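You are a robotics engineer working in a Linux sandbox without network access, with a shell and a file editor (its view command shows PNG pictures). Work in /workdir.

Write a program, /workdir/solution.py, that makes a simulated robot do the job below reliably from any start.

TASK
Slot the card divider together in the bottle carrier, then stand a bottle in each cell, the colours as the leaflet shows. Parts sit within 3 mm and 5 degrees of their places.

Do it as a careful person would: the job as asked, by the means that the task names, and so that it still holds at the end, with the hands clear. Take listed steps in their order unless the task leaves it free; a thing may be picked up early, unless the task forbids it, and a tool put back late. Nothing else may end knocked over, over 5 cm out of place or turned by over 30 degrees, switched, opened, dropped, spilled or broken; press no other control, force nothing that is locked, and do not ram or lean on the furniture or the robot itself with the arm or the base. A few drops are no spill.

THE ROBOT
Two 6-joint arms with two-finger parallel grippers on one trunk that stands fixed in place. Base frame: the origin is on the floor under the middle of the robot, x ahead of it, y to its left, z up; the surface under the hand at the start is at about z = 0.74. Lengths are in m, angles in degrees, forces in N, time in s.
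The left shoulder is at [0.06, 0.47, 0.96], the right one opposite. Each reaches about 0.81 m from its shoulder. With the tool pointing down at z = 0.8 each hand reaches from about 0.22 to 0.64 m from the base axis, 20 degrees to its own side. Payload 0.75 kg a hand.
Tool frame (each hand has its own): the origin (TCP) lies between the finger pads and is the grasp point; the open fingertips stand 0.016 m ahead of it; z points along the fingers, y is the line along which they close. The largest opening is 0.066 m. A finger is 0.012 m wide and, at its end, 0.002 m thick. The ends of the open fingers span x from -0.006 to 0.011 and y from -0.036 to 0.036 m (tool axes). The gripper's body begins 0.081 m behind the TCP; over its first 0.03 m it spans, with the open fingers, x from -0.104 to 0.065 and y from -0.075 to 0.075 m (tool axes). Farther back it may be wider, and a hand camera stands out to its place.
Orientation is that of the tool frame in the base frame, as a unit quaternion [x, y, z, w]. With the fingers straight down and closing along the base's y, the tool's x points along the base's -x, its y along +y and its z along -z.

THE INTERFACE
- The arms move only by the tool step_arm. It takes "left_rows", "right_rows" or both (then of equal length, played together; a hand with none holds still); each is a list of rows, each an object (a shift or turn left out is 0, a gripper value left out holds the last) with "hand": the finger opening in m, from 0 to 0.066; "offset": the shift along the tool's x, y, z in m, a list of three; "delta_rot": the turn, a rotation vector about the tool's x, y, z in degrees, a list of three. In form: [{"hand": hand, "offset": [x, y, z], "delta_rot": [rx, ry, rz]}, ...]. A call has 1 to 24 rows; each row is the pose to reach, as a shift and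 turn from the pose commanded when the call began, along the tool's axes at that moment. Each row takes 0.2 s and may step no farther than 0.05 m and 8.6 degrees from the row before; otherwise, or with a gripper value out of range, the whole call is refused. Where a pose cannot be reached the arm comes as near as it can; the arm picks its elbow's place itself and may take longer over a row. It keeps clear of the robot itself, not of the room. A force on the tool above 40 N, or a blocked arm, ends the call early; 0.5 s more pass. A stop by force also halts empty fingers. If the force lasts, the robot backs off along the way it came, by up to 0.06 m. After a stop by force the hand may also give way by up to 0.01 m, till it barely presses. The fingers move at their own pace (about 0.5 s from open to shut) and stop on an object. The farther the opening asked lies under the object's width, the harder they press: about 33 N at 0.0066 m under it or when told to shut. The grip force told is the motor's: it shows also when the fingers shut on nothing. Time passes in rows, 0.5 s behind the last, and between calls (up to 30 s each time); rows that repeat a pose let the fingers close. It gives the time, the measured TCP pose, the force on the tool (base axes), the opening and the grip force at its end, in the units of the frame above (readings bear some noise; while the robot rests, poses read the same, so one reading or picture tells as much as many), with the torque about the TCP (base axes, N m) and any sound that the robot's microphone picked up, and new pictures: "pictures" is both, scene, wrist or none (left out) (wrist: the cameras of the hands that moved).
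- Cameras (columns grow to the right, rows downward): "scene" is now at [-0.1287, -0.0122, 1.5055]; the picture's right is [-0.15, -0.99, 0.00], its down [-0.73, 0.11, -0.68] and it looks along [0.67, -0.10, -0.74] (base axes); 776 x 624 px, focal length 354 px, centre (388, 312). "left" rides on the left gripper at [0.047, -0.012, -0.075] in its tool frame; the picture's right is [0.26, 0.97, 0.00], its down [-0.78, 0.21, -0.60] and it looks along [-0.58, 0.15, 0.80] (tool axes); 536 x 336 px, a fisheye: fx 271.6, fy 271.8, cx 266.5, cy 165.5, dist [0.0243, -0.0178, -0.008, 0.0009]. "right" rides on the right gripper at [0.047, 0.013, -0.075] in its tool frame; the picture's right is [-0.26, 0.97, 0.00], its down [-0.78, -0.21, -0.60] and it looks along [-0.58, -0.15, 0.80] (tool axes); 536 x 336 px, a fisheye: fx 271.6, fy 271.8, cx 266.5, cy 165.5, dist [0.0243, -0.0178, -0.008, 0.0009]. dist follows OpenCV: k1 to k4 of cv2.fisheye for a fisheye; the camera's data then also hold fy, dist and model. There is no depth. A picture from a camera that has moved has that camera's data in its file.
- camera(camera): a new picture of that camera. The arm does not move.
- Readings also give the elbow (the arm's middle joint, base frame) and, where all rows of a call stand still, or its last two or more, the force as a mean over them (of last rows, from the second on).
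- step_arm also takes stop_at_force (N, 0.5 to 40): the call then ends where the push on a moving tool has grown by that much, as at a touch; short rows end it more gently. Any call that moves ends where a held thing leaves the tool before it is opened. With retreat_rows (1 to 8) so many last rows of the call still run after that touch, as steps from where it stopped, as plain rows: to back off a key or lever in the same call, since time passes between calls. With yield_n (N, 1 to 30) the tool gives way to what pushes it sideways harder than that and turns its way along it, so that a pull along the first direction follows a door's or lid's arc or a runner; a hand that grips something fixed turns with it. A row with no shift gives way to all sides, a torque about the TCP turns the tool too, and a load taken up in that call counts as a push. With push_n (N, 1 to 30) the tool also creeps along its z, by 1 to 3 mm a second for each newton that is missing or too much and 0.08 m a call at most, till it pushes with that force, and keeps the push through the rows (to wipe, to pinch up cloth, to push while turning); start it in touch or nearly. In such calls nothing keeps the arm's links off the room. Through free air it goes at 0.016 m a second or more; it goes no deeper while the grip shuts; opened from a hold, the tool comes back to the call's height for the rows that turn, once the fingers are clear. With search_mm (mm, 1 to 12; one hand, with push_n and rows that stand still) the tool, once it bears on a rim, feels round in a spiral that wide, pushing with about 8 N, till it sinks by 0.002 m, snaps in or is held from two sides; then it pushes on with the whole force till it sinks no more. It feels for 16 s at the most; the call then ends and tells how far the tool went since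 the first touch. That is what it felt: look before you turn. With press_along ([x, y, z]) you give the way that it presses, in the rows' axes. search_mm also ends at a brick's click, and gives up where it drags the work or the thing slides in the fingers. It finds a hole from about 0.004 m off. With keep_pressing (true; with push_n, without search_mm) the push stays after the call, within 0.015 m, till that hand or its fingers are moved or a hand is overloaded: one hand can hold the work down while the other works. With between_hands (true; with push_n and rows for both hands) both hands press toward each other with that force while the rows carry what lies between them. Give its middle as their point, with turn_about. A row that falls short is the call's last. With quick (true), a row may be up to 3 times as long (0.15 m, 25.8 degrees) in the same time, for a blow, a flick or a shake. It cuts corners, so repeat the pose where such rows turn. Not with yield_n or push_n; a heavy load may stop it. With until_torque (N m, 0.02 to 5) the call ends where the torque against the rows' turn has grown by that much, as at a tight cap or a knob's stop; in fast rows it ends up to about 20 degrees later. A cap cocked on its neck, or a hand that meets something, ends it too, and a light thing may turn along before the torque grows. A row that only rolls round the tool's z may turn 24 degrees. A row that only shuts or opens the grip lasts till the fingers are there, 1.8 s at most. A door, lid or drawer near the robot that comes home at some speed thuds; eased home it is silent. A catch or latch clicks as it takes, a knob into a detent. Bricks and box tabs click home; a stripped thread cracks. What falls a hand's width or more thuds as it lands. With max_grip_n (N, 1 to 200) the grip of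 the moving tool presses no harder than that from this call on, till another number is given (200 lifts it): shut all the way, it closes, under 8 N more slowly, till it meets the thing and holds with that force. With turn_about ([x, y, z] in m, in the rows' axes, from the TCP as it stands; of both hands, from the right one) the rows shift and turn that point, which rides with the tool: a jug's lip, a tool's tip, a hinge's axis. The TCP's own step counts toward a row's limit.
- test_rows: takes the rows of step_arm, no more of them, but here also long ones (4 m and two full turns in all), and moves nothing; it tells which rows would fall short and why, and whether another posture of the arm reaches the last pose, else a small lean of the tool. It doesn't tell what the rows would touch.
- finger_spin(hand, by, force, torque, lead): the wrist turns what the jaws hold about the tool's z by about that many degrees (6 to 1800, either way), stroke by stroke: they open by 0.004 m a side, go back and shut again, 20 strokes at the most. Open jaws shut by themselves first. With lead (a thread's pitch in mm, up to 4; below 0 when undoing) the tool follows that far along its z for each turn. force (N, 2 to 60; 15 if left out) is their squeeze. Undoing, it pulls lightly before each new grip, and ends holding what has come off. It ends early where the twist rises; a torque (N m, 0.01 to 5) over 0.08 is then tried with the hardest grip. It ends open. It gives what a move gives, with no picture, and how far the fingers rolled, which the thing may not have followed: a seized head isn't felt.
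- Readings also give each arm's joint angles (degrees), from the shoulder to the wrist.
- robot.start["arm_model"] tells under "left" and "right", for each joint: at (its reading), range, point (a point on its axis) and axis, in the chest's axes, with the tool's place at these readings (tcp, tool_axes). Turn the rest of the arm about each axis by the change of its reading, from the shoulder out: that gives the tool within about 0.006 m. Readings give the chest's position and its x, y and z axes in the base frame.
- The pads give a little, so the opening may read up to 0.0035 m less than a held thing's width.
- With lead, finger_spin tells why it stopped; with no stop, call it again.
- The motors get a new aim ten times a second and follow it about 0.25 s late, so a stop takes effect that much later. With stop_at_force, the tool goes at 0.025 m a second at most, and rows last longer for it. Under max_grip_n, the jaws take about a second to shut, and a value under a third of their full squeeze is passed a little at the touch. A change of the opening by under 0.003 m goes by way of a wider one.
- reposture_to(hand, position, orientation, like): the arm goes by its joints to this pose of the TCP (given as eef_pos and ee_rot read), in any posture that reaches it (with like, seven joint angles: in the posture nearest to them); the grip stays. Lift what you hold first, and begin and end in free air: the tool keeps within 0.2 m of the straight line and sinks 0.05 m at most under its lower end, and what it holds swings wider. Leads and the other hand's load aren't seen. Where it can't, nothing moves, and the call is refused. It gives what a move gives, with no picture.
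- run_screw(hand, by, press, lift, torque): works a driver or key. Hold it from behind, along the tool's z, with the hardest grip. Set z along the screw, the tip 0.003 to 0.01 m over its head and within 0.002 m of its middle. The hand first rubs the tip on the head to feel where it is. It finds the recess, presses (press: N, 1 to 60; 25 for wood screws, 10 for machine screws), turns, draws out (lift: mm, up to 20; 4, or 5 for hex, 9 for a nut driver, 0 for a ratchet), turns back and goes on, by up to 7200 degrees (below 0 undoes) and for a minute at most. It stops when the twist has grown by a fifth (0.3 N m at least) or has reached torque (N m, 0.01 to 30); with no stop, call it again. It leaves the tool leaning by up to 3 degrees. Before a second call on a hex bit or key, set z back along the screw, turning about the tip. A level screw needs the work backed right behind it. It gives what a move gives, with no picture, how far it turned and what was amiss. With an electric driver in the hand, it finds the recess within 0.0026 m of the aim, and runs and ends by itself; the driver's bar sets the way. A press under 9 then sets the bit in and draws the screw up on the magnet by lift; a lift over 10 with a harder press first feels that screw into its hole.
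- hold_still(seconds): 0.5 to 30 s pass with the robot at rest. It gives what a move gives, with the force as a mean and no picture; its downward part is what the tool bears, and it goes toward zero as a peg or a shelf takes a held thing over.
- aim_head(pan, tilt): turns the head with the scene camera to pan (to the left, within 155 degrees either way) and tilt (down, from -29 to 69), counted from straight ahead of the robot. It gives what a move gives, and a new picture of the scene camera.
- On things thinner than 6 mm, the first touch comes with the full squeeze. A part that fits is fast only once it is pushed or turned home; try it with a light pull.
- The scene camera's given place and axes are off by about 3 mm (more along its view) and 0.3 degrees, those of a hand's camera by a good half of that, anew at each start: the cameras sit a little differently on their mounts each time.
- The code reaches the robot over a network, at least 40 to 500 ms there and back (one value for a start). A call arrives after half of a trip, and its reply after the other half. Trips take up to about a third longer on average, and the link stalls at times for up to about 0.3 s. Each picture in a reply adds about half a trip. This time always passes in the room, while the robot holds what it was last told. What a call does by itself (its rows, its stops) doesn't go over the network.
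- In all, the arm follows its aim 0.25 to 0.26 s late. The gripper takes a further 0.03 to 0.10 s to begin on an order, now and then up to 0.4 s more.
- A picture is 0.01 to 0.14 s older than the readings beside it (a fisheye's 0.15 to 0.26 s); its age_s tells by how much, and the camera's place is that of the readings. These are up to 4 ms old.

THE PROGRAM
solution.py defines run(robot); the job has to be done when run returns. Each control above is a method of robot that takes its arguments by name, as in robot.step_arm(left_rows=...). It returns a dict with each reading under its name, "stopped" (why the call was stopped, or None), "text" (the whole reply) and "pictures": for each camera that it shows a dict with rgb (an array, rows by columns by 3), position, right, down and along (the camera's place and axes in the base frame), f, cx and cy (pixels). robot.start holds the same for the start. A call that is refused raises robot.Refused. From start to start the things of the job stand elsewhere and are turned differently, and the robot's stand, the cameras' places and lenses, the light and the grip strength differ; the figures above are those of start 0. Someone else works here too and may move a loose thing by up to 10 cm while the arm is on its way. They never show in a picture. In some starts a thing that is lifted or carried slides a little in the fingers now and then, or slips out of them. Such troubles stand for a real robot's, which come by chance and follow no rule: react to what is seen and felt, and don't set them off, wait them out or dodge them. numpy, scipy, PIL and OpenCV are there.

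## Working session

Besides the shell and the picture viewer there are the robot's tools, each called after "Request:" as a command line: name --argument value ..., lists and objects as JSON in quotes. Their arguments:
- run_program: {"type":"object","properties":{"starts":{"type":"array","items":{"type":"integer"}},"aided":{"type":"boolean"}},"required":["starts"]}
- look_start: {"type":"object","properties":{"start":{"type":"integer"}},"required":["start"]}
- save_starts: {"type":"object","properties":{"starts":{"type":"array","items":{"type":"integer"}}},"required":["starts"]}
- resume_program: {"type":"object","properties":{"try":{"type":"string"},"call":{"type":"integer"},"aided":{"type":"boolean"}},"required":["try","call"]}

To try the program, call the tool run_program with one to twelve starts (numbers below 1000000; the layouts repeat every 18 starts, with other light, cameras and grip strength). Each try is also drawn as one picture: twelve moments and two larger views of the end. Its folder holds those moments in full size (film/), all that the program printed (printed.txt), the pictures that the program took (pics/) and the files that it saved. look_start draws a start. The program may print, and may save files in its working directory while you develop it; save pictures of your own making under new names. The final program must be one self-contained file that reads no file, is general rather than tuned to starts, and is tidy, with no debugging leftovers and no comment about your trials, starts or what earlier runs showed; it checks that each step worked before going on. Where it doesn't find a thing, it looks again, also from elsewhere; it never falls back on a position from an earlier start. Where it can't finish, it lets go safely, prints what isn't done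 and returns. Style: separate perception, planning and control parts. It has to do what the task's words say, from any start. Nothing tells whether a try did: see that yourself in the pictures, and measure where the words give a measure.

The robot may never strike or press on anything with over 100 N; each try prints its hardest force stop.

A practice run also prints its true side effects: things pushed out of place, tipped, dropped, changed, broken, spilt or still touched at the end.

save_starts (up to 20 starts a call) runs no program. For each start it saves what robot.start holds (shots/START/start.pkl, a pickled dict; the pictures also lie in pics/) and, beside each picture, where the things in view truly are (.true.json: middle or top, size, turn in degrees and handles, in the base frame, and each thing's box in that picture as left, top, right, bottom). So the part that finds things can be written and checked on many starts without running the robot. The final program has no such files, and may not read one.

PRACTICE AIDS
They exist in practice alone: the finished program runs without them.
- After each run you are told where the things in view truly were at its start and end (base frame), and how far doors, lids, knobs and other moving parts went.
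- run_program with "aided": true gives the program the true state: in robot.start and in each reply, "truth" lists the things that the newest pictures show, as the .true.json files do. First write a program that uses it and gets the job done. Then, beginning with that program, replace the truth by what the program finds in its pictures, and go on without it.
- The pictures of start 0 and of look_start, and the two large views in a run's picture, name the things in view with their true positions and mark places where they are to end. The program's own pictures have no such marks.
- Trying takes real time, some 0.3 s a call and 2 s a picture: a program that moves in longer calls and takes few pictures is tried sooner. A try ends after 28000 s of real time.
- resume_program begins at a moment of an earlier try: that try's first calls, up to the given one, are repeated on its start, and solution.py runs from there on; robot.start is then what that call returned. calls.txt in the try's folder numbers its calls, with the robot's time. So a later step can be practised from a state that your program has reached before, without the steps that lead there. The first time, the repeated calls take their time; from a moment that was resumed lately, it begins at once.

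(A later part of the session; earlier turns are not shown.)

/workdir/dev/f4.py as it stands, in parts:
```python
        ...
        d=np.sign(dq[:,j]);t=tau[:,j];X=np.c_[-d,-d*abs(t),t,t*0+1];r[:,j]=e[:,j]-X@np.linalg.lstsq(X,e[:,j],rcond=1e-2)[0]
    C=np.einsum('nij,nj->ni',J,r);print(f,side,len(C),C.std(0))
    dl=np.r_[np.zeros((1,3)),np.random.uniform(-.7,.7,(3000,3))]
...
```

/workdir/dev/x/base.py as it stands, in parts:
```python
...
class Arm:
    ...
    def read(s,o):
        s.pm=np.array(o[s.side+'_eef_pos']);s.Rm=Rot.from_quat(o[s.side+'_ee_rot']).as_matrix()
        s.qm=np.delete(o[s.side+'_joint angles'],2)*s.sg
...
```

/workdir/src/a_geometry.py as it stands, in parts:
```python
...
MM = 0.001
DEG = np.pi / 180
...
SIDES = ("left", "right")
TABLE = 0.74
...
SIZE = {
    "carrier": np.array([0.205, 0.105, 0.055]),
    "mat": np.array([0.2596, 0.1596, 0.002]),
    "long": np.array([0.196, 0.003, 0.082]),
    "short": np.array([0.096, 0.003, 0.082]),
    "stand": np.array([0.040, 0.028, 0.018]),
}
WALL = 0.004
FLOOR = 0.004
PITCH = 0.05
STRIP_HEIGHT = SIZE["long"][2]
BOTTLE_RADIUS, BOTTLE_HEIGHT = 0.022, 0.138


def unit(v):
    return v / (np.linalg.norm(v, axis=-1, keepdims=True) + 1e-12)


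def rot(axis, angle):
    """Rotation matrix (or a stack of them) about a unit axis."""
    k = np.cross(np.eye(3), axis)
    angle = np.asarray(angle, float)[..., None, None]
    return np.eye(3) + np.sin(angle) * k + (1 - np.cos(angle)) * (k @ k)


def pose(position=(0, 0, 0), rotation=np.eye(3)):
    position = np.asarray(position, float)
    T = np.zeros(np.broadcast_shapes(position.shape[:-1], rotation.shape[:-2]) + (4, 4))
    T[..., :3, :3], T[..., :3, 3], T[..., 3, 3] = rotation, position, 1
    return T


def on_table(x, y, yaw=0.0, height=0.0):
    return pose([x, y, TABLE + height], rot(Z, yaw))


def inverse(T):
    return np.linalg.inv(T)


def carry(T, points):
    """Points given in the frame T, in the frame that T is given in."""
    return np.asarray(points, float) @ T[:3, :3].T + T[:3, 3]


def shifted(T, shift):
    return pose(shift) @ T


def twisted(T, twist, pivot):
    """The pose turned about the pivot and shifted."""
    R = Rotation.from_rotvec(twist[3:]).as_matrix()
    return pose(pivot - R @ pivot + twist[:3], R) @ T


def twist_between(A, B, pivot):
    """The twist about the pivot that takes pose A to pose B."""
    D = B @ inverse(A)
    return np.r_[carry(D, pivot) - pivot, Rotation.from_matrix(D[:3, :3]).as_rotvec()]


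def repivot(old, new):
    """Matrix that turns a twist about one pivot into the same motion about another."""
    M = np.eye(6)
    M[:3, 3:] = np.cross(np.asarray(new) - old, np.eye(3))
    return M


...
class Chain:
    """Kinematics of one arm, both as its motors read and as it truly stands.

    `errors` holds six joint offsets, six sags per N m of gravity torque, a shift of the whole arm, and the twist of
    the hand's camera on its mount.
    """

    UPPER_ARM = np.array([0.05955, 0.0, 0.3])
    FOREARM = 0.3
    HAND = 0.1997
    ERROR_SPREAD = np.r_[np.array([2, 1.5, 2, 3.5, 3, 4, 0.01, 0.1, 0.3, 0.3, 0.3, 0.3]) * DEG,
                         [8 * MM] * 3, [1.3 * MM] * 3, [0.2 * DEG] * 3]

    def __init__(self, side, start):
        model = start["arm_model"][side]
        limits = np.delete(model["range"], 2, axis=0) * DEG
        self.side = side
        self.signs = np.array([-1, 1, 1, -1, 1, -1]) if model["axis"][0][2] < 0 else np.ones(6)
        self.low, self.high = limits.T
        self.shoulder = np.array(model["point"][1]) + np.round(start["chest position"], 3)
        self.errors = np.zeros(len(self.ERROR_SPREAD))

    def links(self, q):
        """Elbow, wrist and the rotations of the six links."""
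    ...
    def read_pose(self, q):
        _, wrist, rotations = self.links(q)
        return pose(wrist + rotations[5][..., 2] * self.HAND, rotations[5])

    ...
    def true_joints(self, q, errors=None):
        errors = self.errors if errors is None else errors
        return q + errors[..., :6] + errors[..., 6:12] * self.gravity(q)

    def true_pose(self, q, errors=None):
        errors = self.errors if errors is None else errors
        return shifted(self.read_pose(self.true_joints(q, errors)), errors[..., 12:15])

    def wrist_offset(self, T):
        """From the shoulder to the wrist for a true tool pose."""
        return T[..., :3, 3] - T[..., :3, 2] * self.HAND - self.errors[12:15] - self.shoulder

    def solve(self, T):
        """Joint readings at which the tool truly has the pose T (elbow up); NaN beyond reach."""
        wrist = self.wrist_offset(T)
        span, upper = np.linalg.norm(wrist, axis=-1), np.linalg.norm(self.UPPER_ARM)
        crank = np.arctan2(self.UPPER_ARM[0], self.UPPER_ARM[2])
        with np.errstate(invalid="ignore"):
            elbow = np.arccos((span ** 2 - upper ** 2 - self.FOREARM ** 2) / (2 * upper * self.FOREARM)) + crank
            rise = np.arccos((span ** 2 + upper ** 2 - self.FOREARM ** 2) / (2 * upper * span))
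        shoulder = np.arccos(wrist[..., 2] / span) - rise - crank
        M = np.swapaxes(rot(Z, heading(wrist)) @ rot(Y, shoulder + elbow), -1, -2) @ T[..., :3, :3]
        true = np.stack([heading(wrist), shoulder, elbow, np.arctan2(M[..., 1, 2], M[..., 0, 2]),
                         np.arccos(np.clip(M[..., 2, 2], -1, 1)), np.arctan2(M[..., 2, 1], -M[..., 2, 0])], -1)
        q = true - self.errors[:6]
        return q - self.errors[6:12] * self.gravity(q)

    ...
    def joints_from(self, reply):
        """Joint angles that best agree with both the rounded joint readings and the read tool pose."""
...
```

View /workdir/dev/a.png

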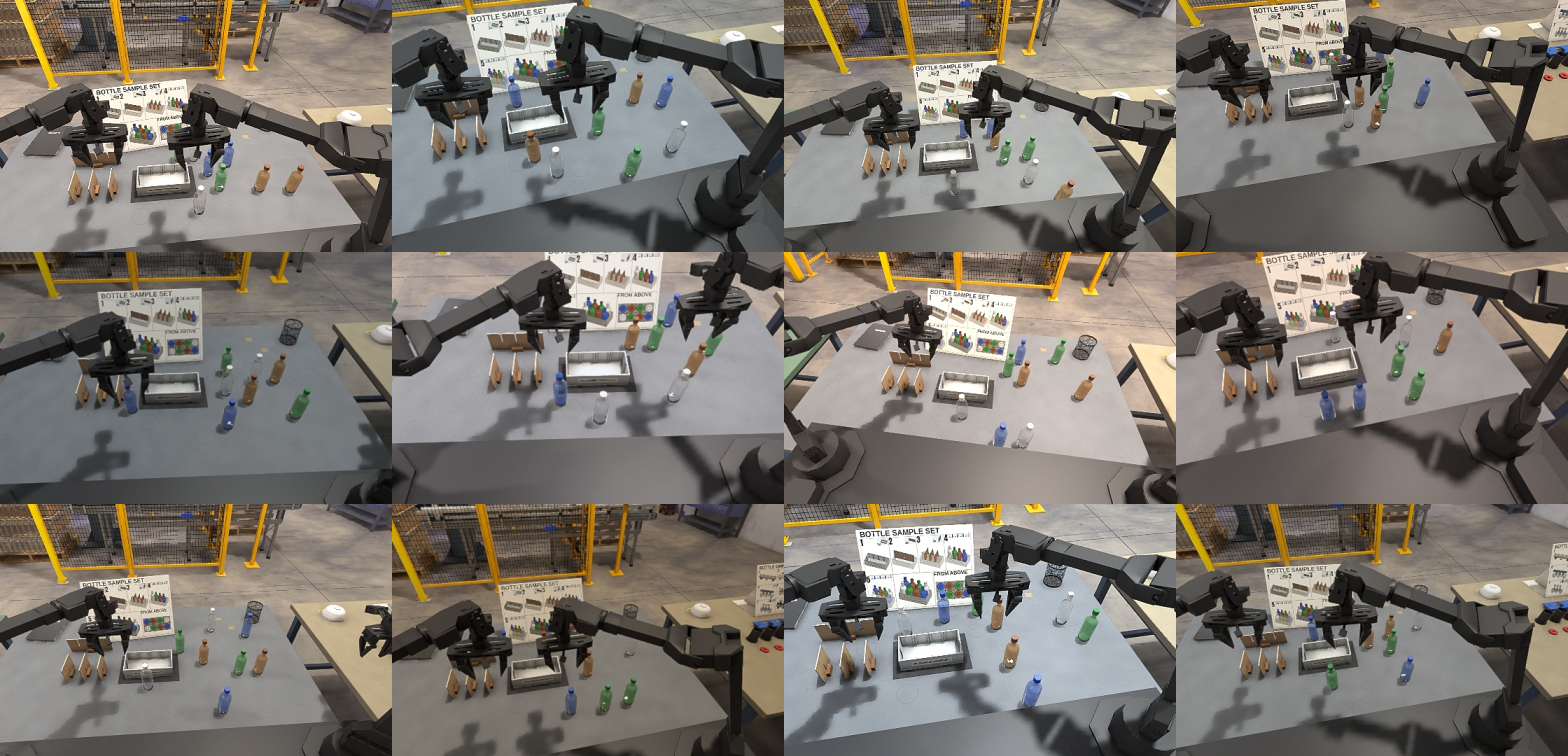

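View /workdir/dev/b.png

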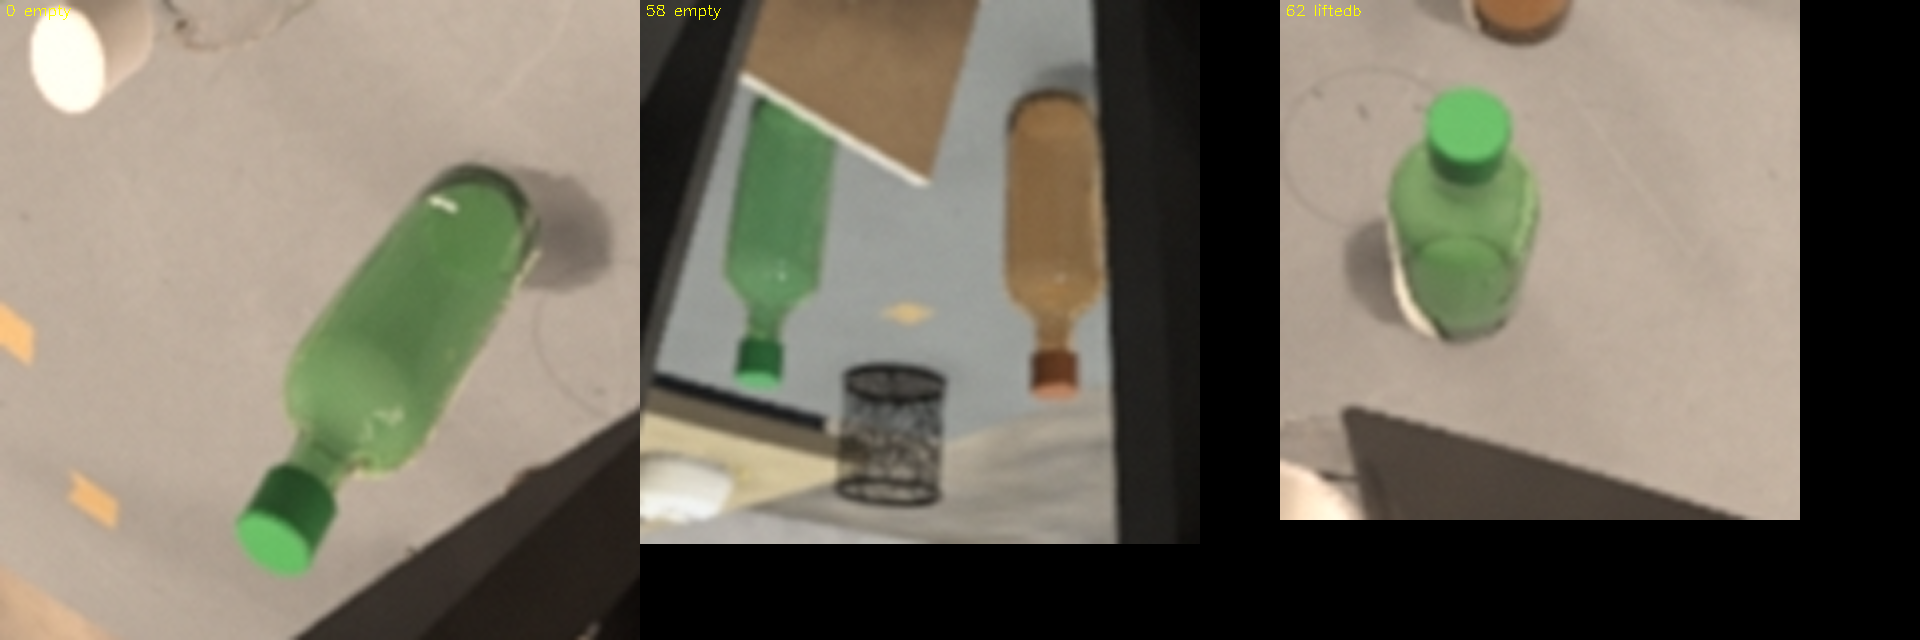

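```bash
cd /workdir && cat > src/b_shapes.py <<'E'


@dataclass(eq=False)
class Thing:
    kind: str
    pose: np.ndarray
    colour: str = ""

    @property
    def name(self):
        return f"{self.colour} {self.kind}{' strip' * (self.kind in STRIPS)}".strip()

    @property
    def top(self):
        return carry(self.pose, Z * SIZE[self.kind][2])

    def solids(self):
        """Blocks that make up the thing: (pose of the middle, half sizes, rounding of the upright edges)."""
        x, y, z = SIZE[self.kind] / 2
        if self.kind == "carrier":
            blocks = [([s * (x - WALL / 2), 0, z], [WALL / 2, y, z], 0) for s in (-1, 1)]
            blocks += [([0, s * (y - WALL / 2), z], [x, WALL / 2, z], 0) for s in (-1, 1)]
        elif self.kind == "bottle":
            blocks = [([0, 0, 0.05], [x, y, 0.05], x), ([0, 0, z], [CAP_RADIUS, CAP_RADIUS, z], CAP_RADIUS)]
        else:
            blocks = [([0, 0, z], [x, y, z], 0)]
        return [(self.pose @ pose(middle), np.array(half), rounding) for middle, half, rounding in blocks]


def mirrored(rows, axis):
    """The rows together with their mirror images."""
    rows = np.array(rows, float)
    return np.r_[rows, rows * np.where(np.arange(rows.shape[1]) == axis, -1, 1)]


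# Balls (x, y, z, radius) in the tool frame that cover one shut finger and the rest of the hand.
FINGER_BALLS = mirrored([[3, 1, 12, 3.5], [5, 3, 3, 5], [8, 6, -8, 7], [11, 9, -20, 9], [14, 12, -34, 12],
                         [17, 15, -52, 16], [17, 20, -72, 18]], 0) * MM
HAND_BALLS = np.r_[mirrored(mirrored([[14, 20, -93, 22], [14, 57, -93, 22]], 0), 1),
                   [[-85, 0, -113, 30], [-45, 0, -105, 22], [52, 0, -88, 22], [0, 0, -130, 36], [0, 0, -165, 36]]] * MM


def hand_balls(opening):
    return np.r_[mirrored(FINGER_BALLS + [0, opening / 2, 0, 0], 1), HAND_BALLS]


def load_balls(kind, in_hand):
    """Balls that cover a thing which has the given pose in the tool frame."""
    if kind == "bottle":
        centres, radius = np.outer([0.018, 0.04, 0.062, 0.084], Z), BOTTLE_RADIUS + 2 * MM
    else:
        length, radius = SIZE[kind][0], 0.012
        along = np.linspace(0.008 - length / 2, length / 2 - 0.008, round(length / 0.02))
        centres = [[x, 0, z] for x in along for z in (0.008, 0.04, 0.074)]
    return np.c_[carry(in_hand, centres), np.full(len(centres), radius)]


def arm_balls(chain, q, tool_balls):
    """Centres (for one posture or many) and radii of the tool's balls and of those along the arm's links."""
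    elbow, wrist, R = chain.links(chain.true_joints(q))
    tcp = wrist + R[5][..., 2] * chain.HAND
    tool = tcp[..., None, :] + tool_balls[:, :3] @ np.swapaxes(R[5], -1, -2)
    share = np.linspace(0, 1, 7)[:-1, None]
    links = [a[..., None, :] + share * (b - a)[..., None, :] for a, b in ((wrist, elbow), (elbow, chain.shoulder))]
    return np.concatenate([tool, *links], -2) + chain.errors[12:15], np.r_[tool_balls[:, 3], np.full(12, 0.042)]
E
cat > src/c_fit.py <<'E'


# ======================================================================================================================
# Perception: pictures and outlines
# ======================================================================================================================

COLOURS = ("clear", "green", "amber", "blue")
# Colour weights under which the inside of an outline reads higher than its outside.
TINTS = {"bright": (0.25, 0.25, 0.25), "dark": (-0.25, -0.25, -0.25), "brown": (0.8, 0.0, -0.8),
         "green": (-0.6, 1.0, -0.4), "amber": (0.9, -0.5, -0.4), "blue": (-0.5, -0.4, 0.9)}
CONTRAST = 0.07
WORK_AREA = np.array([[0.16, -0.72], [0.92, 0.6]])
# Two convex pieces that cover one shut finger, in the tool frame.
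FINGER_HULLS = [np.array(corners) * MM for corners in (
    [[-6, 0, 16], [6, 0, 16], [-6, 2, 16], [6, 2, 16], [-27, 0, -48], [27, 0, -48], [-27, 30, -42], [24, 30, -42]],
    [[-30, 0, -50], [-30, 0, -80], [-30, 45, -50], [33, 2, -48], [33, 30, -48], [36, 2, -58], [36, 32, -58],
     [32, 2, -80], [32, 45, -80]])]


def frame_of(picture):
    u, _, v = np.linalg.svd(np.c_[picture["right"], picture["down"], picture["along"]])
    return pose(picture["position"], u @ v)


class Lens:
    """Projection of one camera; a hand's camera also knows its mount, and so what the fingers hide."""

    def __init__(self, picture, mount=None):
        self.shape = picture["rgb"].shape[:2]
        self.focal = np.array([picture["f"], picture.get("fy", picture["f"])])
        self.centre = np.array([picture["cx"], picture["cy"]])
        self.fisheye = picture.get("dist")
        self.mount = mount
        self.masks = {}

    def project(self, points):
        """Pixels of points given in the camera's frame."""
        radius = np.linalg.norm(points[..., :2], axis=-1, keepdims=True) + 1e-12
        angle = np.minimum(np.arctan2(radius, points[..., 2:]), 1.4)
        if self.fisheye is None:
            out = np.tan(angle)
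        else:
            out = angle * np.polyval(np.r_[self.fisheye[::-1], 1], angle ** 2)
        return self.centre + self.focal * points[..., :2] * out / radius

    def mask(self, opening):
        """The pixels that show the room."""
        key = round(opening / MM)
        if key not in self.masks:
            mask = np.ones(self.shape, np.uint8)
            if self.mount is not None:
                pixels = np.moveaxis(np.indices(self.shape)[::-1], 0, -1)
                mask[np.linalg.norm((pixels - self.centre) / self.focal, axis=-1) > 1.03] = 0
                for corners, side in itertools.product(FINGER_HULLS, (-1, 1)):
                    corners = carry(inverse(self.mount), (corners + Y * opening / 2) * [1, side, 1])
                    points = np.linspace(corners[:, None], corners[None], 8).reshape(-1, 3)
                    cv2.fillConvexPoly(mask, cv2.convexHull(self.project(points).astype(np.int32)), 0)
            self.masks[key] = cv2.erode(mask, np.ones((11, 11)), borderValue=0).astype(bool)
        return self.masks[key]

    def shows(self, pixels, opening):
        return at_pixels(self.mask(opening), pixels)


def at_pixels(image, pixels):
    """Values of the nearest pixels; the picture's border stands for all that lies beyond it."""
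    columns = np.clip(pixels[..., 0] + 0.5, 0, image.shape[1] - 1).astype(np.intp)
    return image[np.clip(pixels[..., 1] + 0.5, 0, image.shape[0] - 1).astype(np.intp), columns]


def hidden(eye, points, things, balls=None):
    """Which points are hidden from the eye by the things or the balls."""
    rays = points - eye
    blocked = np.zeros(len(points), bool)
    for T, half, _ in (solid for thing in things for solid in thing.solids()):
        origin, way = (eye - T[:3, 3]) @ T[:3, :3], rays @ T[:3, :3] + 1e-12
        near, far = ((s * np.sign(way) * half - origin) / way for s in (-1, 1))
        blocked |= (near.max(1) < np.minimum(far.min(1), 0.99)) & (far.min(1) > 0)
    if balls is not None:
        centres, length = balls[0] - eye, np.linalg.norm(rays, axis=1, keepdims=True)
        along = unit(rays) @ centres.T
        miss = (centres ** 2).sum(1) - along ** 2
        blocked |= ((along > 0) & (along < length) & (miss < balls[1] ** 2)).any(1)
    return blocked


class View:
    """A picture with its camera's pose, the balls of the arms in it, and colours relative to the table's."""

    def __init__(self, rgb, lens, camera_pose, balls, opening=0.0):
        self.lens, self.pose, self.balls, self.opening = lens, camera_pose, balls, opening
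        spots = np.mgrid[0.2:0.8:0.01, -0.6:0.6:0.01, TABLE:TABLE + 1].reshape(3, -1).T
        pixels = self.project(spots[self.sees(spots, [])])
        table = np.median(at_pixels(rgb, pixels) if len(pixels) else rgb.reshape(-1, 3), axis=0)
        self.colours = cv2.GaussianBlur((rgb / np.maximum(table, 10)).astype(np.float32), (0, 0), 0.6)
        self.tints = np.einsum("tc,vuc->tvu", np.float32(list(TINTS.values())), self.colours, order="C")

    @property
    def eye(self):
        return self.pose[:3, 3]

    def project(self, points):
        return self.lens.project((points - self.eye) @ self.pose[:3, :3])

    def sees(self, points, others):
        seen = self.lens.shows(self.project(points), self.opening)
        seen[seen] = ~hidden(self.eye, points[seen], others, self.balls)
        return seen


def rectangle(x, y, z):
    return np.array([[x, y, z], [-x, y, z], [-x, -y, z], [x, -y, z]])


def ring(radius, z):
    return rot(Z, np.arange(48) * np.pi / 24) @ [radius, 0, z]


def patches(thing, eye):
    """Convex patches of the thing (corners in its own frame, tint), the top one first."""
    x, y, z = SIZE[thing.kind] * [0.5, 0.5, 1]
    if thing.kind == "mat":
        return [(np.r_[rectangle(x, y, z), rectangle(x, y, 0)], "dark")]
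    if thing.kind == "carrier":
        return [(rectangle(x, y, z), "bright"), (rectangle(x - WALL, y - WALL, z), "dark")]
    if thing.kind == "bottle":
        body = np.concatenate([ring(radius, height) for radius, height in BOTTLE_PROFILE])
        tints = ("bright", "dark") if thing.colour == "clear" else (thing.colour,) * 2
        return list(zip((ring(CAP_RADIUS, z), body), tints))
    face = rectangle(x, z / 2, np.copysign(y, eye[1]))[:, [0, 2, 1]] + Z * z / 2
    return [(rectangle(x, y, z), "bright"), (face, "brown")]


def contour(corners, eye, spacing):
    """Points and tangents along the outline of the corners as the eye sees it, clockwise and an angle apart."""
    ahead = unit(unit(corners - eye).mean(0))
    right = unit(np.cross(ahead, X if abs(ahead[0]) < 0.8 else Y))
    local = (corners - eye) @ np.c_[right, np.cross(ahead, right), ahead]
    flat = local[:, :2] / np.maximum(local[:, 2:], 1e-3)
    loop = corners[cv2.convexHull(np.float32(flat * 1000), returnPoints=False).ravel()]
    sides = np.roll(loop, -1, 0) - loop
    ends = np.cumsum(np.linalg.norm(unit(loop + sides - eye) - unit(loop - eye), axis=1))
    count = max(int(ends[-1] / spacing), 10)
    place = np.interp((np.arange(count) + 0.5) / count * ends[-1], np.r_[0, ends], np.arange(len(loop) + 1))
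    side = np.minimum(place.astype(int), len(loop) - 1)
    return loop[side] + sides[side] * (place - side)[:, None], unit(sides[side])


class Outline:
    """The visible edge points of a thing in a view, and how they move with a twist of the thing about the pivot."""

    SPACING = 4.0

    def __init__(self, view, thing, others, pivot):
        self.view, self.thing = view, thing
        eye = carry(inverse(thing.pose), view.eye)
        parts = [(*contour(corners, eye, self.SPACING / view.lens.focal[0]), list(TINTS).index(tint))
                 for corners, tint in patches(thing, eye)]
        points = carry(thing.pose, np.concatenate([part[0] for part in parts]))
        tangents = np.concatenate([part[1] for part in parts]) @ thing.pose[:3, :3].T
        seen = view.sees(points, [other for other in others if other is not thing])
        points, tangents = points[seen], tangents[seen]
        self.patch = np.repeat(np.arange(len(parts)), [len(part[0]) for part in parts])[seen]
        self.tint = np.array([part[2] for part in parts])[self.patch]
        self.pixels = view.project(points)
        slope = np.stack([view.project(points + 1e-5 * axis) - self.pixels for axis in (X, Y, Z)], -1) / 1e-5
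        self.normals = unit(np.einsum("nij,nj->ni", slope, tangents))[:, ::-1] * [1, -1]
        self.motion = np.concatenate([slope, np.cross((points - pivot)[:, None], slope)], -1)

    def edges(self, reach):
        """For each point the offset along its normal to the best edge within reach, and that edge's strength."""
        steps = np.arange(-2 * reach - 3, 2 * reach + 4) / 2
        pixels = self.pixels[:, None] + steps[:, None] * self.normals[:, None]
        where = [np.broadcast_to(self.tint[:, None], pixels.shape[:2]), pixels[..., 1], pixels[..., 0]]
        profile = map_coordinates(self.view.tints, where, order=1, mode="nearest")
        drop = (profile[:, :-4] - profile[:, 4:]) / CONTRAST
        before, here, after, steps = drop[:, :-2], drop[:, 1:-1], drop[:, 2:], steps[3:-3]
        strength = np.where((here >= before) & (here > after), np.maximum(here, 0), 0)
        best = (np.arange(len(drop)), (np.tanh(strength / 2) / (1 + (steps / reach) ** 2)).argmax(1))
        between = (before - after)[best] / np.minimum((before - 2 * here + after)[best], -1e-6) / 4
        return steps[best[1]] + np.clip(between, -0.5, 0.5), np.clip(1.5 * strength[best] - 0.5, 0, 1)

    def match(self, twists, stride):
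        """How much of the outline lies on edges after each of the twists, roughly."""
        image, part = self.view.tints, slice(None, None, stride)
        pixels = np.float32(self.pixels[part]) + np.tensordot(np.float32(twists), np.float32(self.motion[part]), (1, 2))
        levels = []
        for side in (-2, 2):
            spot = (pixels + np.float32(side * self.normals[part] + 0.5)).astype(np.int32)
            levels.append(image[self.tint[part], spot[..., 1].clip(0, image.shape[1] - 1),
                                spot[..., 0].clip(0, image.shape[2] - 1)])
        return np.tanh((levels[0] - levels[1]) / (3 * CONTRAST)).sum(1)

    def hits(self):
        """For each point, whether it lies on an edge."""
        offsets, strength = self.edges(2)
        return (np.abs(offsets) < 1.3) * strength


def coarse_search(outlines, motions):
    """The values of unit normal unknowns that best lay the outlines on edges; motions map them to twists."""
    slopes = np.concatenate([outline.motion @ motion for outline, motion in zip(outlines, motions)])
    _, travel, axes = np.linalg.svd(slopes.reshape(-1, slopes.shape[-1]) / np.sqrt(len(slopes)), full_matrices=False)
    stride, random = len(slopes) // 140 + 1, np.random.default_rng(0)

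    def merit(values):
        flat = values.reshape(-1, len(travel))
        match = sum(outline.match(flat @ motion.T, stride) for outline, motion in zip(outlines, motions))
        return (match - 0.5 * (flat ** 2).sum(1)).reshape(values.shape[:-1])

    count = int(np.clip(30 * np.prod(np.maximum(travel / 1.5, 1)), 200, 40000))
    values = 1.2 * random.normal(size=(count, len(travel)))
    values = values[np.argsort(-merit(values))[:8 + count // 800]]
    for pixels in (3, 3, 2, 2, 1, 1, 0.5):
        steps = random.normal(size=(len(values), 40, len(travel))) / np.sqrt(4 + 2 * (travel / pixels) ** 2) @ axes
        steps[:, 0] = 0
        merits = merit(values[:, None] + steps)
        values = values + steps[np.arange(len(values)), merits.argmax(1)]
    return values[merits.max(1).argmax()]


@dataclass(eq=False)
class Play:
    """How some things or views may be off together: the columns of spread are twists about the pivot, one sigma each.

    A fit leaves here what the pictures told about them, as an information matrix over those columns.
    """
    members: list
    spread: np.ndarray
    pivot: np.ndarray
    information: np.ndarray = None


def play_in(frame, members, shift, turn):
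    """Play along and about the axes of a frame."""
    sigma = np.r_[shift, turn]
    return Play(members, (np.kron(np.eye(2), frame[:3, :3]) * sigma)[:, sigma > 0], frame[:3, 3])


def sliding(thing, shift, turn=0.0, riders=()):
    """Play of a thing on the table."""
    return play_in(pose(thing.pose[:3, 3]), [thing, *riders], [shift, shift, 0], [0, 0, turn])


def fit(views, things, plays, others=()):
    """Move things and views within their play till the things' outlines lie on the pictures' edges."""
    pivot, hiders = things[0].top, list({*things, *others})
    ends = np.cumsum([play.spread.shape[1] for play in plays])
    columns = [slice(end - play.spread.shape[1], end) for play, end in zip(plays, ends)]
    motion = {node: np.zeros((6, ends[-1])) for node in [*views, *hiders, *(m for p in plays for m in p.members)]}
    for play, span in zip(plays, columns):
        for member in play.members:
            motion[member][:, span] = repivot(play.pivot, pivot) @ play.spread
    pairs = [(view, thing, motion[thing] - motion[view]) for view in views for thing in things]
    pairs = [pair for pair in pairs if pair[2].any()]
    values = np.zeros(ends[-1])

    def advance(step):
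        values[:] += step
        for play, span in zip(plays, columns):
            for member in play.members:
                member.pose = twisted(member.pose, play.spread @ step[span], play.pivot)

    for span in columns:
        own = [(Outline(view, thing, hiders, pivot), relative[:, span]) for view, thing, relative in pairs
               if relative[:, span].any() and not relative[:, span.stop:].any()]
        if sum(len(outline.pixels) for outline, _ in own) >= 10:
            advance(np.eye(len(values))[:, span] @ coarse_search(*zip(*own)))
    for reach in (5, 3, 2, 2):
        outlines = [Outline(view, thing, hiders, pivot) for view, thing, _ in pairs]
        rows = np.concatenate([np.einsum("ni,nij->nj", outline.normals, outline.motion) @ pair[2]
                               for outline, pair in zip(outlines, pairs)])
        offsets, strength = np.concatenate([outline.edges(reach) for outline in outlines], axis=1)
        step = np.zeros(len(values))
        for _ in range(5):
            weights = strength / (1 + ((offsets - rows @ step) / (0.4 * reach)) ** 2) / EDGE_NOISE ** 2
            normal = rows.T @ (rows * weights[:, None]) + np.eye(len(values))
            step = np.linalg.solve(normal, rows.T @ (weights * offsets) - values)
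        advance(step)
    for play, span in zip(plays, columns):
        play.information = inverse(inverse(normal)[span, span]) - np.eye(span.stop - span.start)


def support(views, thing, others=(), patch=None):
    """The share of the thing's visible outline that lies on edges; little that is visible counts against it."""
    outlines = [Outline(view, thing, others, thing.top) for view in views]
    hits = np.concatenate([outline.hits()[(outline.patch == patch) | (patch is None)] for outline in outlines])
    return hits.sum() / (len(hits) + 2)


class Calibration:
    """Learns an arm's errors from pictures in which its camera's pose was found."""

    SCATTER = np.diag(np.r_[[0.8 * MM] * 3, [0.15 * DEG] * 3] ** 2)

    def __init__(self, chain, q, picture):
        self.chain = chain
        self.lens = Lens(picture, inverse(chain.read_pose(q)) @ frame_of(picture))
        self.covariance = np.diag(chain.ERROR_SPREAD ** 2)
        self.sightings = []

    def mount(self, errors):
        return self.lens.mount @ pose(errors[..., 15:18], Rotation.from_rotvec(errors[..., 18:21]).as_matrix())

    def camera_pose(self, q, errors):
        return self.chain.modelled_pose(q, errors) @ self.mount(errors)

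    def slopes(self, q, pivot):
        """The camera's pose, and its twist about the pivot for each error."""
        errors = self.chain.errors
        T = self.camera_pose(q, errors)
        D = self.camera_pose(q, errors + 1e-6 * np.eye(len(errors))) @ inverse(T) - np.eye(4)
        return T, np.c_[D[:, :3] @ np.r_[pivot, 1], D[:, 2, 1], D[:, 0, 2], D[:, 1, 0]].T / 1e-6

    def play(self, q, members):
        pivot = self.chain.true_pose(q)[:3, 3]
        slopes = self.slopes(q, pivot)[1]
        return Play(members, np.linalg.cholesky(slopes @ self.covariance @ slopes.T + self.SCATTER), pivot)

    def learn(self, q, expected, seen, play):
        """Add a sighting and estimate the errors anew from all of them."""
        unspread = inverse(play.spread)
        values = unspread @ twist_between(expected, seen, play.pivot)
        information = unspread.T @ play.information @ unspread
        damping = inverse(np.eye(6) + information @ self.SCATTER)
        self.sightings.append((q, seen, play.pivot, damping @ information, damping @ unspread.T @ values))
        for _ in range(2):
            normal = np.diag(self.chain.ERROR_SPREAD ** -2.0)
            pull = -normal @ self.chain.errors
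            for joints, camera, pivot, weight, held_back in self.sightings:
                T, slopes = self.slopes(joints, pivot)
                normal += slopes.T @ weight @ slopes
                pull += slopes.T @ (weight @ twist_between(T, camera, pivot) + held_back)
            self.covariance = inverse(normal)
            self.chain.errors += self.covariance @ pull

    def pin(self, q, seen):
        """Make the arm's pose agree with where its camera was seen to be."""
        self.chain.slack = inverse(self.chain.modelled_pose(q, self.chain.errors)) @ seen @ inverse(
            self.mount(self.chain.errors))
E
python3 - <<'E'
s=open('src/a_geometry.py').read()
s=s.replace('''    "stand": np.array([0.040, 0.028, 0.018]),
}''','''    "stand": np.array([0.040, 0.028, 0.018]),
    "bottle": np.array([0.044, 0.044, 0.138]),
}
STRIPS = ("long", "short")''')
s=s.replace('''BOTTLE_RADIUS, BOTTLE_HEIGHT = 0.022, 0.138
''','''BOTTLE_RADIUS, BOTTLE_HEIGHT, CAP_RADIUS = 0.022, 0.138, 0.0097
BOTTLE_PROFILE = [(0.019, 0.0), (0.022, 0.004), (0.022, 0.088), (0.018, 0.097), (0.008, 0.106)]
''')
s=s.replace('''        self.errors = np.zeros(len(self.ERROR_SPREAD))
''','''        self.errors = np.zeros(len(self.ERROR_SPREAD))
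        self.slack = np.eye(4)
''')
s=s.replace('''    def true_pose(self, q, errors=None):
        errors = self.errors if errors is None else errors
        return shifted(self.read_pose(self.true_joints(q, errors)), errors[..., 12:15])
''','''    def modelled_pose(self, q, errors):
        return shifted(self.read_pose(self.true_joints(q, errors)), errors[..., 12:15])

    def true_pose(self, q):
        return self.modelled_pose(q, self.errors) @ self.slack
''')
s=s.replace('''        wrist = self.wrist_offset(T)
        span,''','''        T = T @ inverse(self.slack)
        wrist = self.wrist_offset(T)
        span,''')
s=s.replace("the hand's camera on its mount.\n","the hand's camera on its mount. `slack` is what these left unexplained in the last picture.\n")
open('src/a_geometry.py','w').write(s)
s=open('src/c_fit.py').read()
s=s.replace("CONTRAST = 0.07\n","CONTRAST = 0.07\nEDGE_NOISE = 1.5\n")
open('src/c_fit.py','w').write(s)
E
cat > dev/lib.py <<'E'
import glob,pickle,sys,time,json
for _f in sorted(glob.glob('/workdir/src/*.py')): exec(compile(open(_f).read(),_f,'exec'))
np.set_printoptions(precision=2,suppress=True,linewidth=200)
U=np.r_[[MM]*3,[DEG]*3]
def paint(view,things,others=(),sc=1,mask=True,text=''):
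    im=np.clip(view.colours*120,0,255).astype(np.uint8)[...,::-1]
    im=cv2.resize(im,None,fx=sc,fy=sc,interpolation=cv2.INTER_CUBIC)
    if mask:
        m=cv2.resize(view.lens.mask(view.opening).astype(np.uint8),None,fx=sc,fy=sc)
        cv2.drawContours(im,cv2.findContours(m,cv2.RETR_LIST,cv2.CHAIN_APPROX_SIMPLE)[0],-1,(255,128,0),1)
    for t in things:
        o=Outline(view,t,list({*things,*others}),t.top)
        for (u,v),h in zip(o.pixels,o.hits()):
            cv2.circle(im,(int(((u+.5)*sc-.5)*16),int(((v+.5)*sc-.5)*16)),12,(0,255,255) if h>.5 else (0,0,255),-1,cv2.LINE_AA,4)
    cv2.putText(im,text,(5,15),0,.5,(0,255,255))
    return im
def tile(ims,cols,out='/workdir/dev/a.png'):
    h=max(i.shape[0] for i in ims);w=max(i.shape[1] for i in ims)
    ims=[cv2.copyMakeBorder(i,0,h-i.shape[0],0,w-i.shape[1],0) for i in ims]
    while len(ims)%cols: ims.append(np.zeros_like(ims[0]))
    cv2.imwrite(out,np.vstack([np.hstack(ims[i:i+cols]) for i in range(0,len(ims),cols)]))
E
cat > dev/t1.py <<'E'
from lib import *
log=pickle.load(open('runs/003_start0/log.pkl','rb'));start=pickle.load(open('shots/0/start.pkl','rb'))
cal={}
for s in SIDES:
    C=Chain(s,start);cal[s]=Calibration(C,C.joints_from(start),start['pictures'][s]);print(cal[s].lens.mount[:3,3]/MM)
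car=Thing('carrier',on_table(.465,0,np.pi/2,.002));mat=Thing('mat',on_table(.465,0,np.pi/2));ims=[]
for k,o in enumerate(log):
    s=o['cmd'][0]
    if k<5 or s not in o['pictures']: continue
    c=cal[s];q=c.chain.joints_from(o);t0=time.time();T=c.camera_pose(q,c.chain.errors)
    v=View(o['pictures'][s]['rgb'],c.lens,T,None,o[s+'_gripper_width']);p=c.play(q,[v])
    fit([v],[car,mat],[p]);su=support([v],car,[mat]),support([v],mat,[car])
    if su[0]>.5:c.learn(q,T,v.pose,p)
    print(k,s[0],np.array(su),twist_between(T,v.pose,p.pivot)/U,np.sqrt(np.diag(p.spread@p.spread.T))/U,'%.2f'%(time.time()-t0))
    if k in(5,11,20,22,37,39,45,50,54):ims.append(paint(v,[car,mat],text=str(k)))
tile(ims,3)
for s in SIDES:print(cal[s].chain.errors/np.r_[[DEG]*12,[MM]*6,[DEG]*3])
pickle.dump(cal,open('dev/cal0.pkl','wb'))
E
python3 dev/t1.py
```

```text
[ 46.77 -11.98 -75.54]
[ 46.92  12.26 -75.07]
5 l [0.99 0.96] [ 0.15 -9.68 -2.21  0.63 -4.28  0.15] [20.02 20.15 22.01  3.81  3.84  4.48] 0.50
6 l [0.98 0.94] [-0.02  1.12 -0.64  0.23  0.13 -0.06] [1.91 1.61 1.46 0.35 0.37 0.28] 0.05
7 l [0.99 0.86] [-0.82  1.06 -0.83 -0.18 -0.07 -0.08] [1.7  1.7  1.18 0.31 0.33 0.24] 0.06
8 l [0.98 0.98] [ 1.24  0.37 -0.45 -0.07 -0.05  0.36] [1.79 1.81 1.5  0.38 0.4  0.55] 0.06
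9 l [0.96 0.95] [ 1.19 -0.18 -0.56  0.32  0.41 -0.44] [1.38 1.25 1.22 0.33 0.25 0.31] 0.06
10 l [0.98 0.97] [ 0.59 -0.12  0.15  0.14 -0.06 -0.16] [1.31 1.23 1.21 0.29 0.22 0.22] 0.07
11 l [0.97 0.95] [-0.15  0.2  -0.09  0.11 -0.14 -0.1 ] [0.99 1.   1.01 0.22 0.2  0.18] 0.06
12 l [0.99 0.98] [-0.9  -0.58 -0.18 -0.05  0.05 -0.09] [0.96 1.03 0.92 0.21 0.21 0.17] 0.05
13 l [0.99 0.95] [-0.27 -0.36  0.11  0.1   0.01 -0.02] [1.02 1.02 0.96 0.21 0.22 0.19] 0.05
14 l [0.99 0.66] [-0.11 -0.96  0.23 -0.06  0.11 -0.08] [1.09 1.03 0.96 0.22 0.22 0.19] 0.07
15 l [0.99 0.97] [-0.93 -0.45  0.   -0.02  0.01 -0.06] [0.96 0.96 0.9  0.2  0.22 0.18] 0.06
16 l [0.99 0.98] [-1.86  0.2   0.15  0.24  0.01 -0.14] [1.07 0.94 0.98 0.24 0.23 0.21] 0.06
17 l [0.95 0.97] [-0.12 -0.07  2.04 -0.13 -0.23  0.13] [0.98 0.92 0.92 0.21 0.21 0.19] 0.05
18 l [0.98 0.  ] [-0.07  0.01  0.67  0.02 -0.    0.09] [0.95 0.92 0.92 0.19 0.19 0.18] 0.05
19 l [0.97 0.98] [-0.54 -0.38  0.39  0.16 -0.06 -0.01] [0.92 0.93 0.91 0.19 0.21 0.19] 0.06
20 l [0.99 0.98] [-0.34 -1.2   0.3  -0.04  0.03  0.04] [0.89 0.89 0.87 0.18 0.18 0.16] 0.07
21 l [0.99 0.94] [-0.09 -0.09  0.35 -0.03 -0.05  0.02] [0.87 0.87 0.85 0.18 0.18 0.16] 0.10
22 l [0.99 0.96] [-0.18 -0.06  0.27 -0.02 -0.04  0.02] [0.86 0.86 0.84 0.18 0.17 0.16] 0.09
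23 l [0.98 0.96] [-0.05 -0.12  0.36 -0.03 -0.06 -0.  ] [0.85 0.86 0.84 0.18 0.17 0.16] 0.06
24 l [0.99 0.96] [-0.06  0.03  0.32 -0.02 -0.05  0.02] [0.85 0.85 0.84 0.17 0.17 0.16] 0.07
25 l [0.99 0.96] [-0.22 -0.01  0.3  -0.01 -0.03 -0.  ] [0.84 0.85 0.83 0.17 0.17 0.16] 0.07
26 l [0.99 0.96] [-0.29 -0.11  0.21 -0.02 -0.02 -0.02] [0.84 0.85 0.83 0.17 0.17 0.16] 0.07
27 l [0.99 0.96] [-0.26 -0.12  0.29 -0.02 -0.02 -0.01] [0.84 0.84 0.83 0.17 0.17 0.16] 0.07
28 l [0.99 0.96] [-0.12 -0.13 -0.02 -0.   -0.04  0.01] [0.84 0.84 0.83 0.17 0.16 0.16] 0.08
29 l [0.99 0.96] [-0.15 -0.17  0.13 -0.02  0.    0.01] [0.83 0.84 0.83 0.17 0.16 0.16] 0.11
30 l [0.99 0.96] [-0.13 -0.01  0.08 -0.01 -0.02  0.02] [0.83 0.84 0.82 0.17 0.16 0.16] 0.11
31 l [0.99 0.96] [-0.11  0.01  0.09 -0.   -0.02  0.  ] [0.83 0.84 0.82 0.17 0.16 0.16] 0.08
32 l [0.99 0.96] [-0.13  0.04  0.13  0.   -0.02 -0.  ] [0.83 0.83 0.82 0.17 0.16 0.16] 0.09
33 l [0.99 0.96] [-0.06  0.02  0.09 -0.   -0.02  0.01] [0.83 0.83 0.82 0.17 0.16 0.16] 0.10
34 l [0.99 0.96] [-0.18 -0.11  0.12 -0.01 -0.03 -0.01] [0.83 0.83 0.82 0.17 0.16 0.16] 0.14
35 l [0.99 0.96] [-0.14  0.    0.2  -0.01 -0.02  0.01] [0.82 0.83 0.82 0.17 0.16 0.16] 0.14
36 l [0.99 0.96] [-0.2  -0.11  0.1   0.01  0.   -0.02] [0.82 0.83 0.82 0.17 0.16 0.16] 0.15
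37 l [0. 0.] [ 0. -0.  0. -0. -0. -0.] [1.48 0.9  1.46 0.18 0.22 0.16] 0.03
38 r [0.97 0.96] [-2.9   2.19  4.56  3.14 -0.83  2.78] [20.06 20.19 22.07  3.82  3.84  4.48] 0.37
39 r [0.96 0.95] [ 0.04  1.04  0.24 -0.05 -0.07  0.04] [1.91 1.59 1.43 0.34 0.37 0.27] 0.04
40 r [0.98 0.96] [ 0.47 -0.04  0.13 -0.14 -0.13  0.01] [1.67 1.72 1.16 0.32 0.32 0.22] 0.04
41 r [0.98 0.98] [ 0.47  0.06 -0.28 -0.19  0.31  0.1 ] [1.85 1.79 1.47 0.38 0.4  0.56] 0.06
42 r [0.97 0.98] [-0.11 -0.19 -0.56 -0.06  0.1   0.  ] [1.38 1.21 1.21 0.32 0.25 0.31] 0.06
43 r [0.98 0.97] [ 0.1  -0.34 -0.45 -0.14  0.07 -0.02] [1.3  1.19 1.23 0.28 0.21 0.22] 0.07
44 r [0.98 0.96] [ 0.28  0.16  0.27 -0.14  0.   -0.06] [0.99 1.07 0.93 0.22 0.22 0.18] 0.07
45 r [0.94 0.95] [-0.13 -0.09 -0.11  0.03 -0.01  0.03] [1.04 1.02 0.97 0.21 0.22 0.19] 0.07
46 r [0.93 0.98] [ 0.3   0.11 -0.1   0.05  0.04  0.07] [1.11 1.05 0.96 0.23 0.23 0.18] 0.08
47 r [0.99 0.97] [ 0.36 -0.11 -0.09  0.09 -0.07  0.  ] [0.97 0.98 0.91 0.2  0.22 0.18] 0.08
48 r [0.99 0.93] [-0.05  0.   -0.18 -0.01 -0.04 -0.06] [1.08 0.96 0.99 0.25 0.23 0.21] 0.09
49 r [0.99 0.98] [-0.11 -0.08  0.01 -0.05 -0.03  0.07] [1.03 1.   0.99 0.21 0.23 0.22] 0.08
50 r [0.99 0.79] [ 0.29  0.13 -0.02  0.01  0.01 -0.03] [0.92 0.92 0.87 0.18 0.18 0.17] 0.06
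51 r [0.98 0.48] [-0.15  0.16 -0.03 -0.01  0.03  0.  ] [0.9  0.91 0.86 0.18 0.18 0.17] 0.06
52 r [0.98 0.64] [-0.07  0.1  -0.08 -0.01 -0.01  0.06] [0.89 0.9  0.86 0.18 0.18 0.17] 0.06
[-1.07 -0.15  0.04  4.13 -2.76 -2.36  0.    0.03  0.05 -0.1  -0.08  0.   -9.81 -4.53 -1.85  0.89 -0.54  2.92 -0.11  0.09  0.04]
[-1.01 -0.19 -0.09  3.07 -2.47 -4.97 -0.    0.01  0.05  0.06  0.01 -0.   -8.21 -2.34  1.37 -0.31 -1.06 -0.9  -0.11  0.09  0.06]
```

View /workdir/dev/a.png

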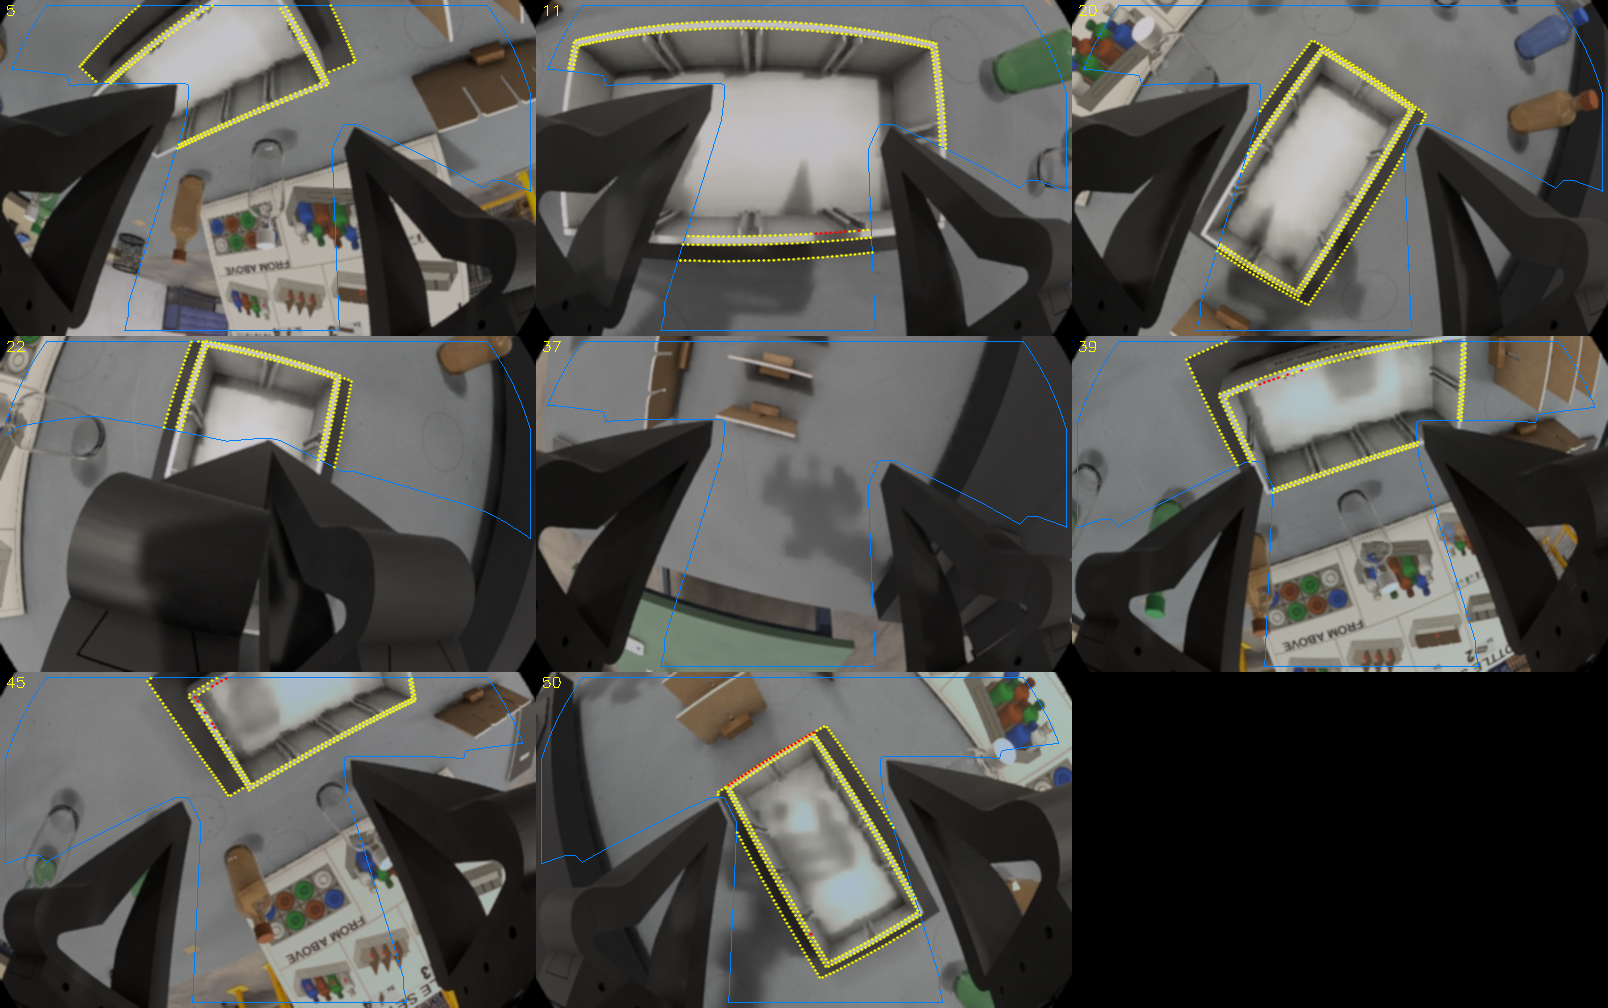

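```bash
cd /workdir && cat > dev/t2.py <<'E'
from lib import *
cal=pickle.load(open('dev/cal0.pkl','rb'))
log=pickle.load(open('runs/003_start0/log.pkl','rb'));l8=pickle.load(open('runs/008_start0/log.pkl','rb'))
G={}
for k,o in enumerate(log):
    s=o['cmd'][0]
    if k<5 or s not in o['pictures']: continue
    G.setdefault((s,round(o[s+'_gripper_width'],3)),[]).append(o['pictures'][s]['rgb'])
for o in l8:
    s=list(o['pictures'])[0]
    if o['tag'] in('preshort','atshort','prelong','atlong'):G.setdefault((s,.03),[]).append(o['pictures'][s]['rgb'])
    if o['tag'] in('preb','atb'):G.setdefault((s,.05),[]).append(o['pictures'][s]['rgb'])
    if o['tag'] in('grippedb','liftedb','hoverb') and s=='right':G.setdefault((s,.017),[]).append(o['pictures'][s]['rgb'])
print({k:len(v) for k,v in G.items()})
M={}
from scipy.ndimage import binary_fill_holes
for k,v in G.items():
    if len(v)<4:continue
    g=np.array([im.mean(2)/np.median(im[10:80,60:480].mean(2)) for im in v]);m=np.percentile(g,85,axis=0)<.68
    m[-1]=1;m[-1,250:262]=0
    m=cv2.morphologyEx(m.astype(np.uint8),cv2.MORPH_OPEN,np.ones((3,3)));M[k]=binary_fill_holes(m)
H=[np.array(h,float) for h in ([[-5,0,16],[5,0,16],[5,2,16],[-14,0,-48],[22,0,-48],[-20,30,-42],[18,30,-42]],
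 [[-14,0,-50],[-14,0,-80],[-20,40,-50],[26,2,-48],[26,28,-48],[29,2,-58],[29,28,-58],[28,2,-80],[28,40,-80],[10,30,-42]])]
def render(H,k):
    c=cal[k[0]];mt=c.mount(c.chain.errors);m=np.zeros(c.lens.shape,np.uint8)
    for h in H:
        for sd in(-1,1):
            co=carry(inverse(mt),(h*MM+Y*k[1]/2)*[1,sd,1]);p=np.linspace(co[:,None],co[None],5).reshape(-1,3)
            cv2.fillConvexPoly(m,cv2.convexHull(c.lens.project(p).astype(np.int32)),1)
    return m>0
px=np.moveaxis(np.indices((336,536))[::-1],0,-1);ins=np.linalg.norm((px-[266,165])/272,axis=-1)<.98
def cost(H):
    t=0
    for k,m in M.items():
        r=render(H,k);t+=np.count_nonzero(r&~m&ins)+5*np.count_nonzero(m&~r&ins)
    return t
b=cost(H)
for st in(4,4,2,2,2,1,1):
    for h in H:
        for i in np.ndindex(h.shape):
            for d in(st,-st):
                h[i]+=d;c=cost(H)
                if c<b-30:b=c;break
                h[i]-=d
    print(b)
print([h.astype(int).tolist() for h in H])
ims=[]
for k,m in M.items():
    im=G[k][0][...,::-1].copy()
    for mm,col in((m,(0,255,0)),(render(H,k),(0,0,255))):cv2.drawContours(im,cv2.findContours(mm.astype(np.uint8),cv2.RETR_LIST,cv2.CHAIN_APPROX_SIMPLE)[0],-1,col,1)
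    ims.append(im)
tile(ims,3)
E
python3 dev/t2.py
```

```text
{('left', 0.066): 17, ('left', 0.0): 15, ('left', 0.024): 1, ('right', 0.066): 13, ('right', 0.0): 1, ('right', 0.024): 1, ('left', 0.03): 8, ('right', 0.05): 6, ('right', 0.017): 9}
175881
170186
165286
160261
155405
150847
147151
[[[-17, 2, 22], [7, 0, 20], [7, 0, 18], [-18, 4, -42], [18, 4, -50], [-24, 30, -46], [22, 26, -46]], [[-19, 4, -38], [-22, 7, -78], [-20, 40, -50], [28, 12, -48], [24, 30, -51], [27, 6, -58], [38, 20, -59], [30, 7, -82], [14, 24, -76], [10, 30, -42]]]
```

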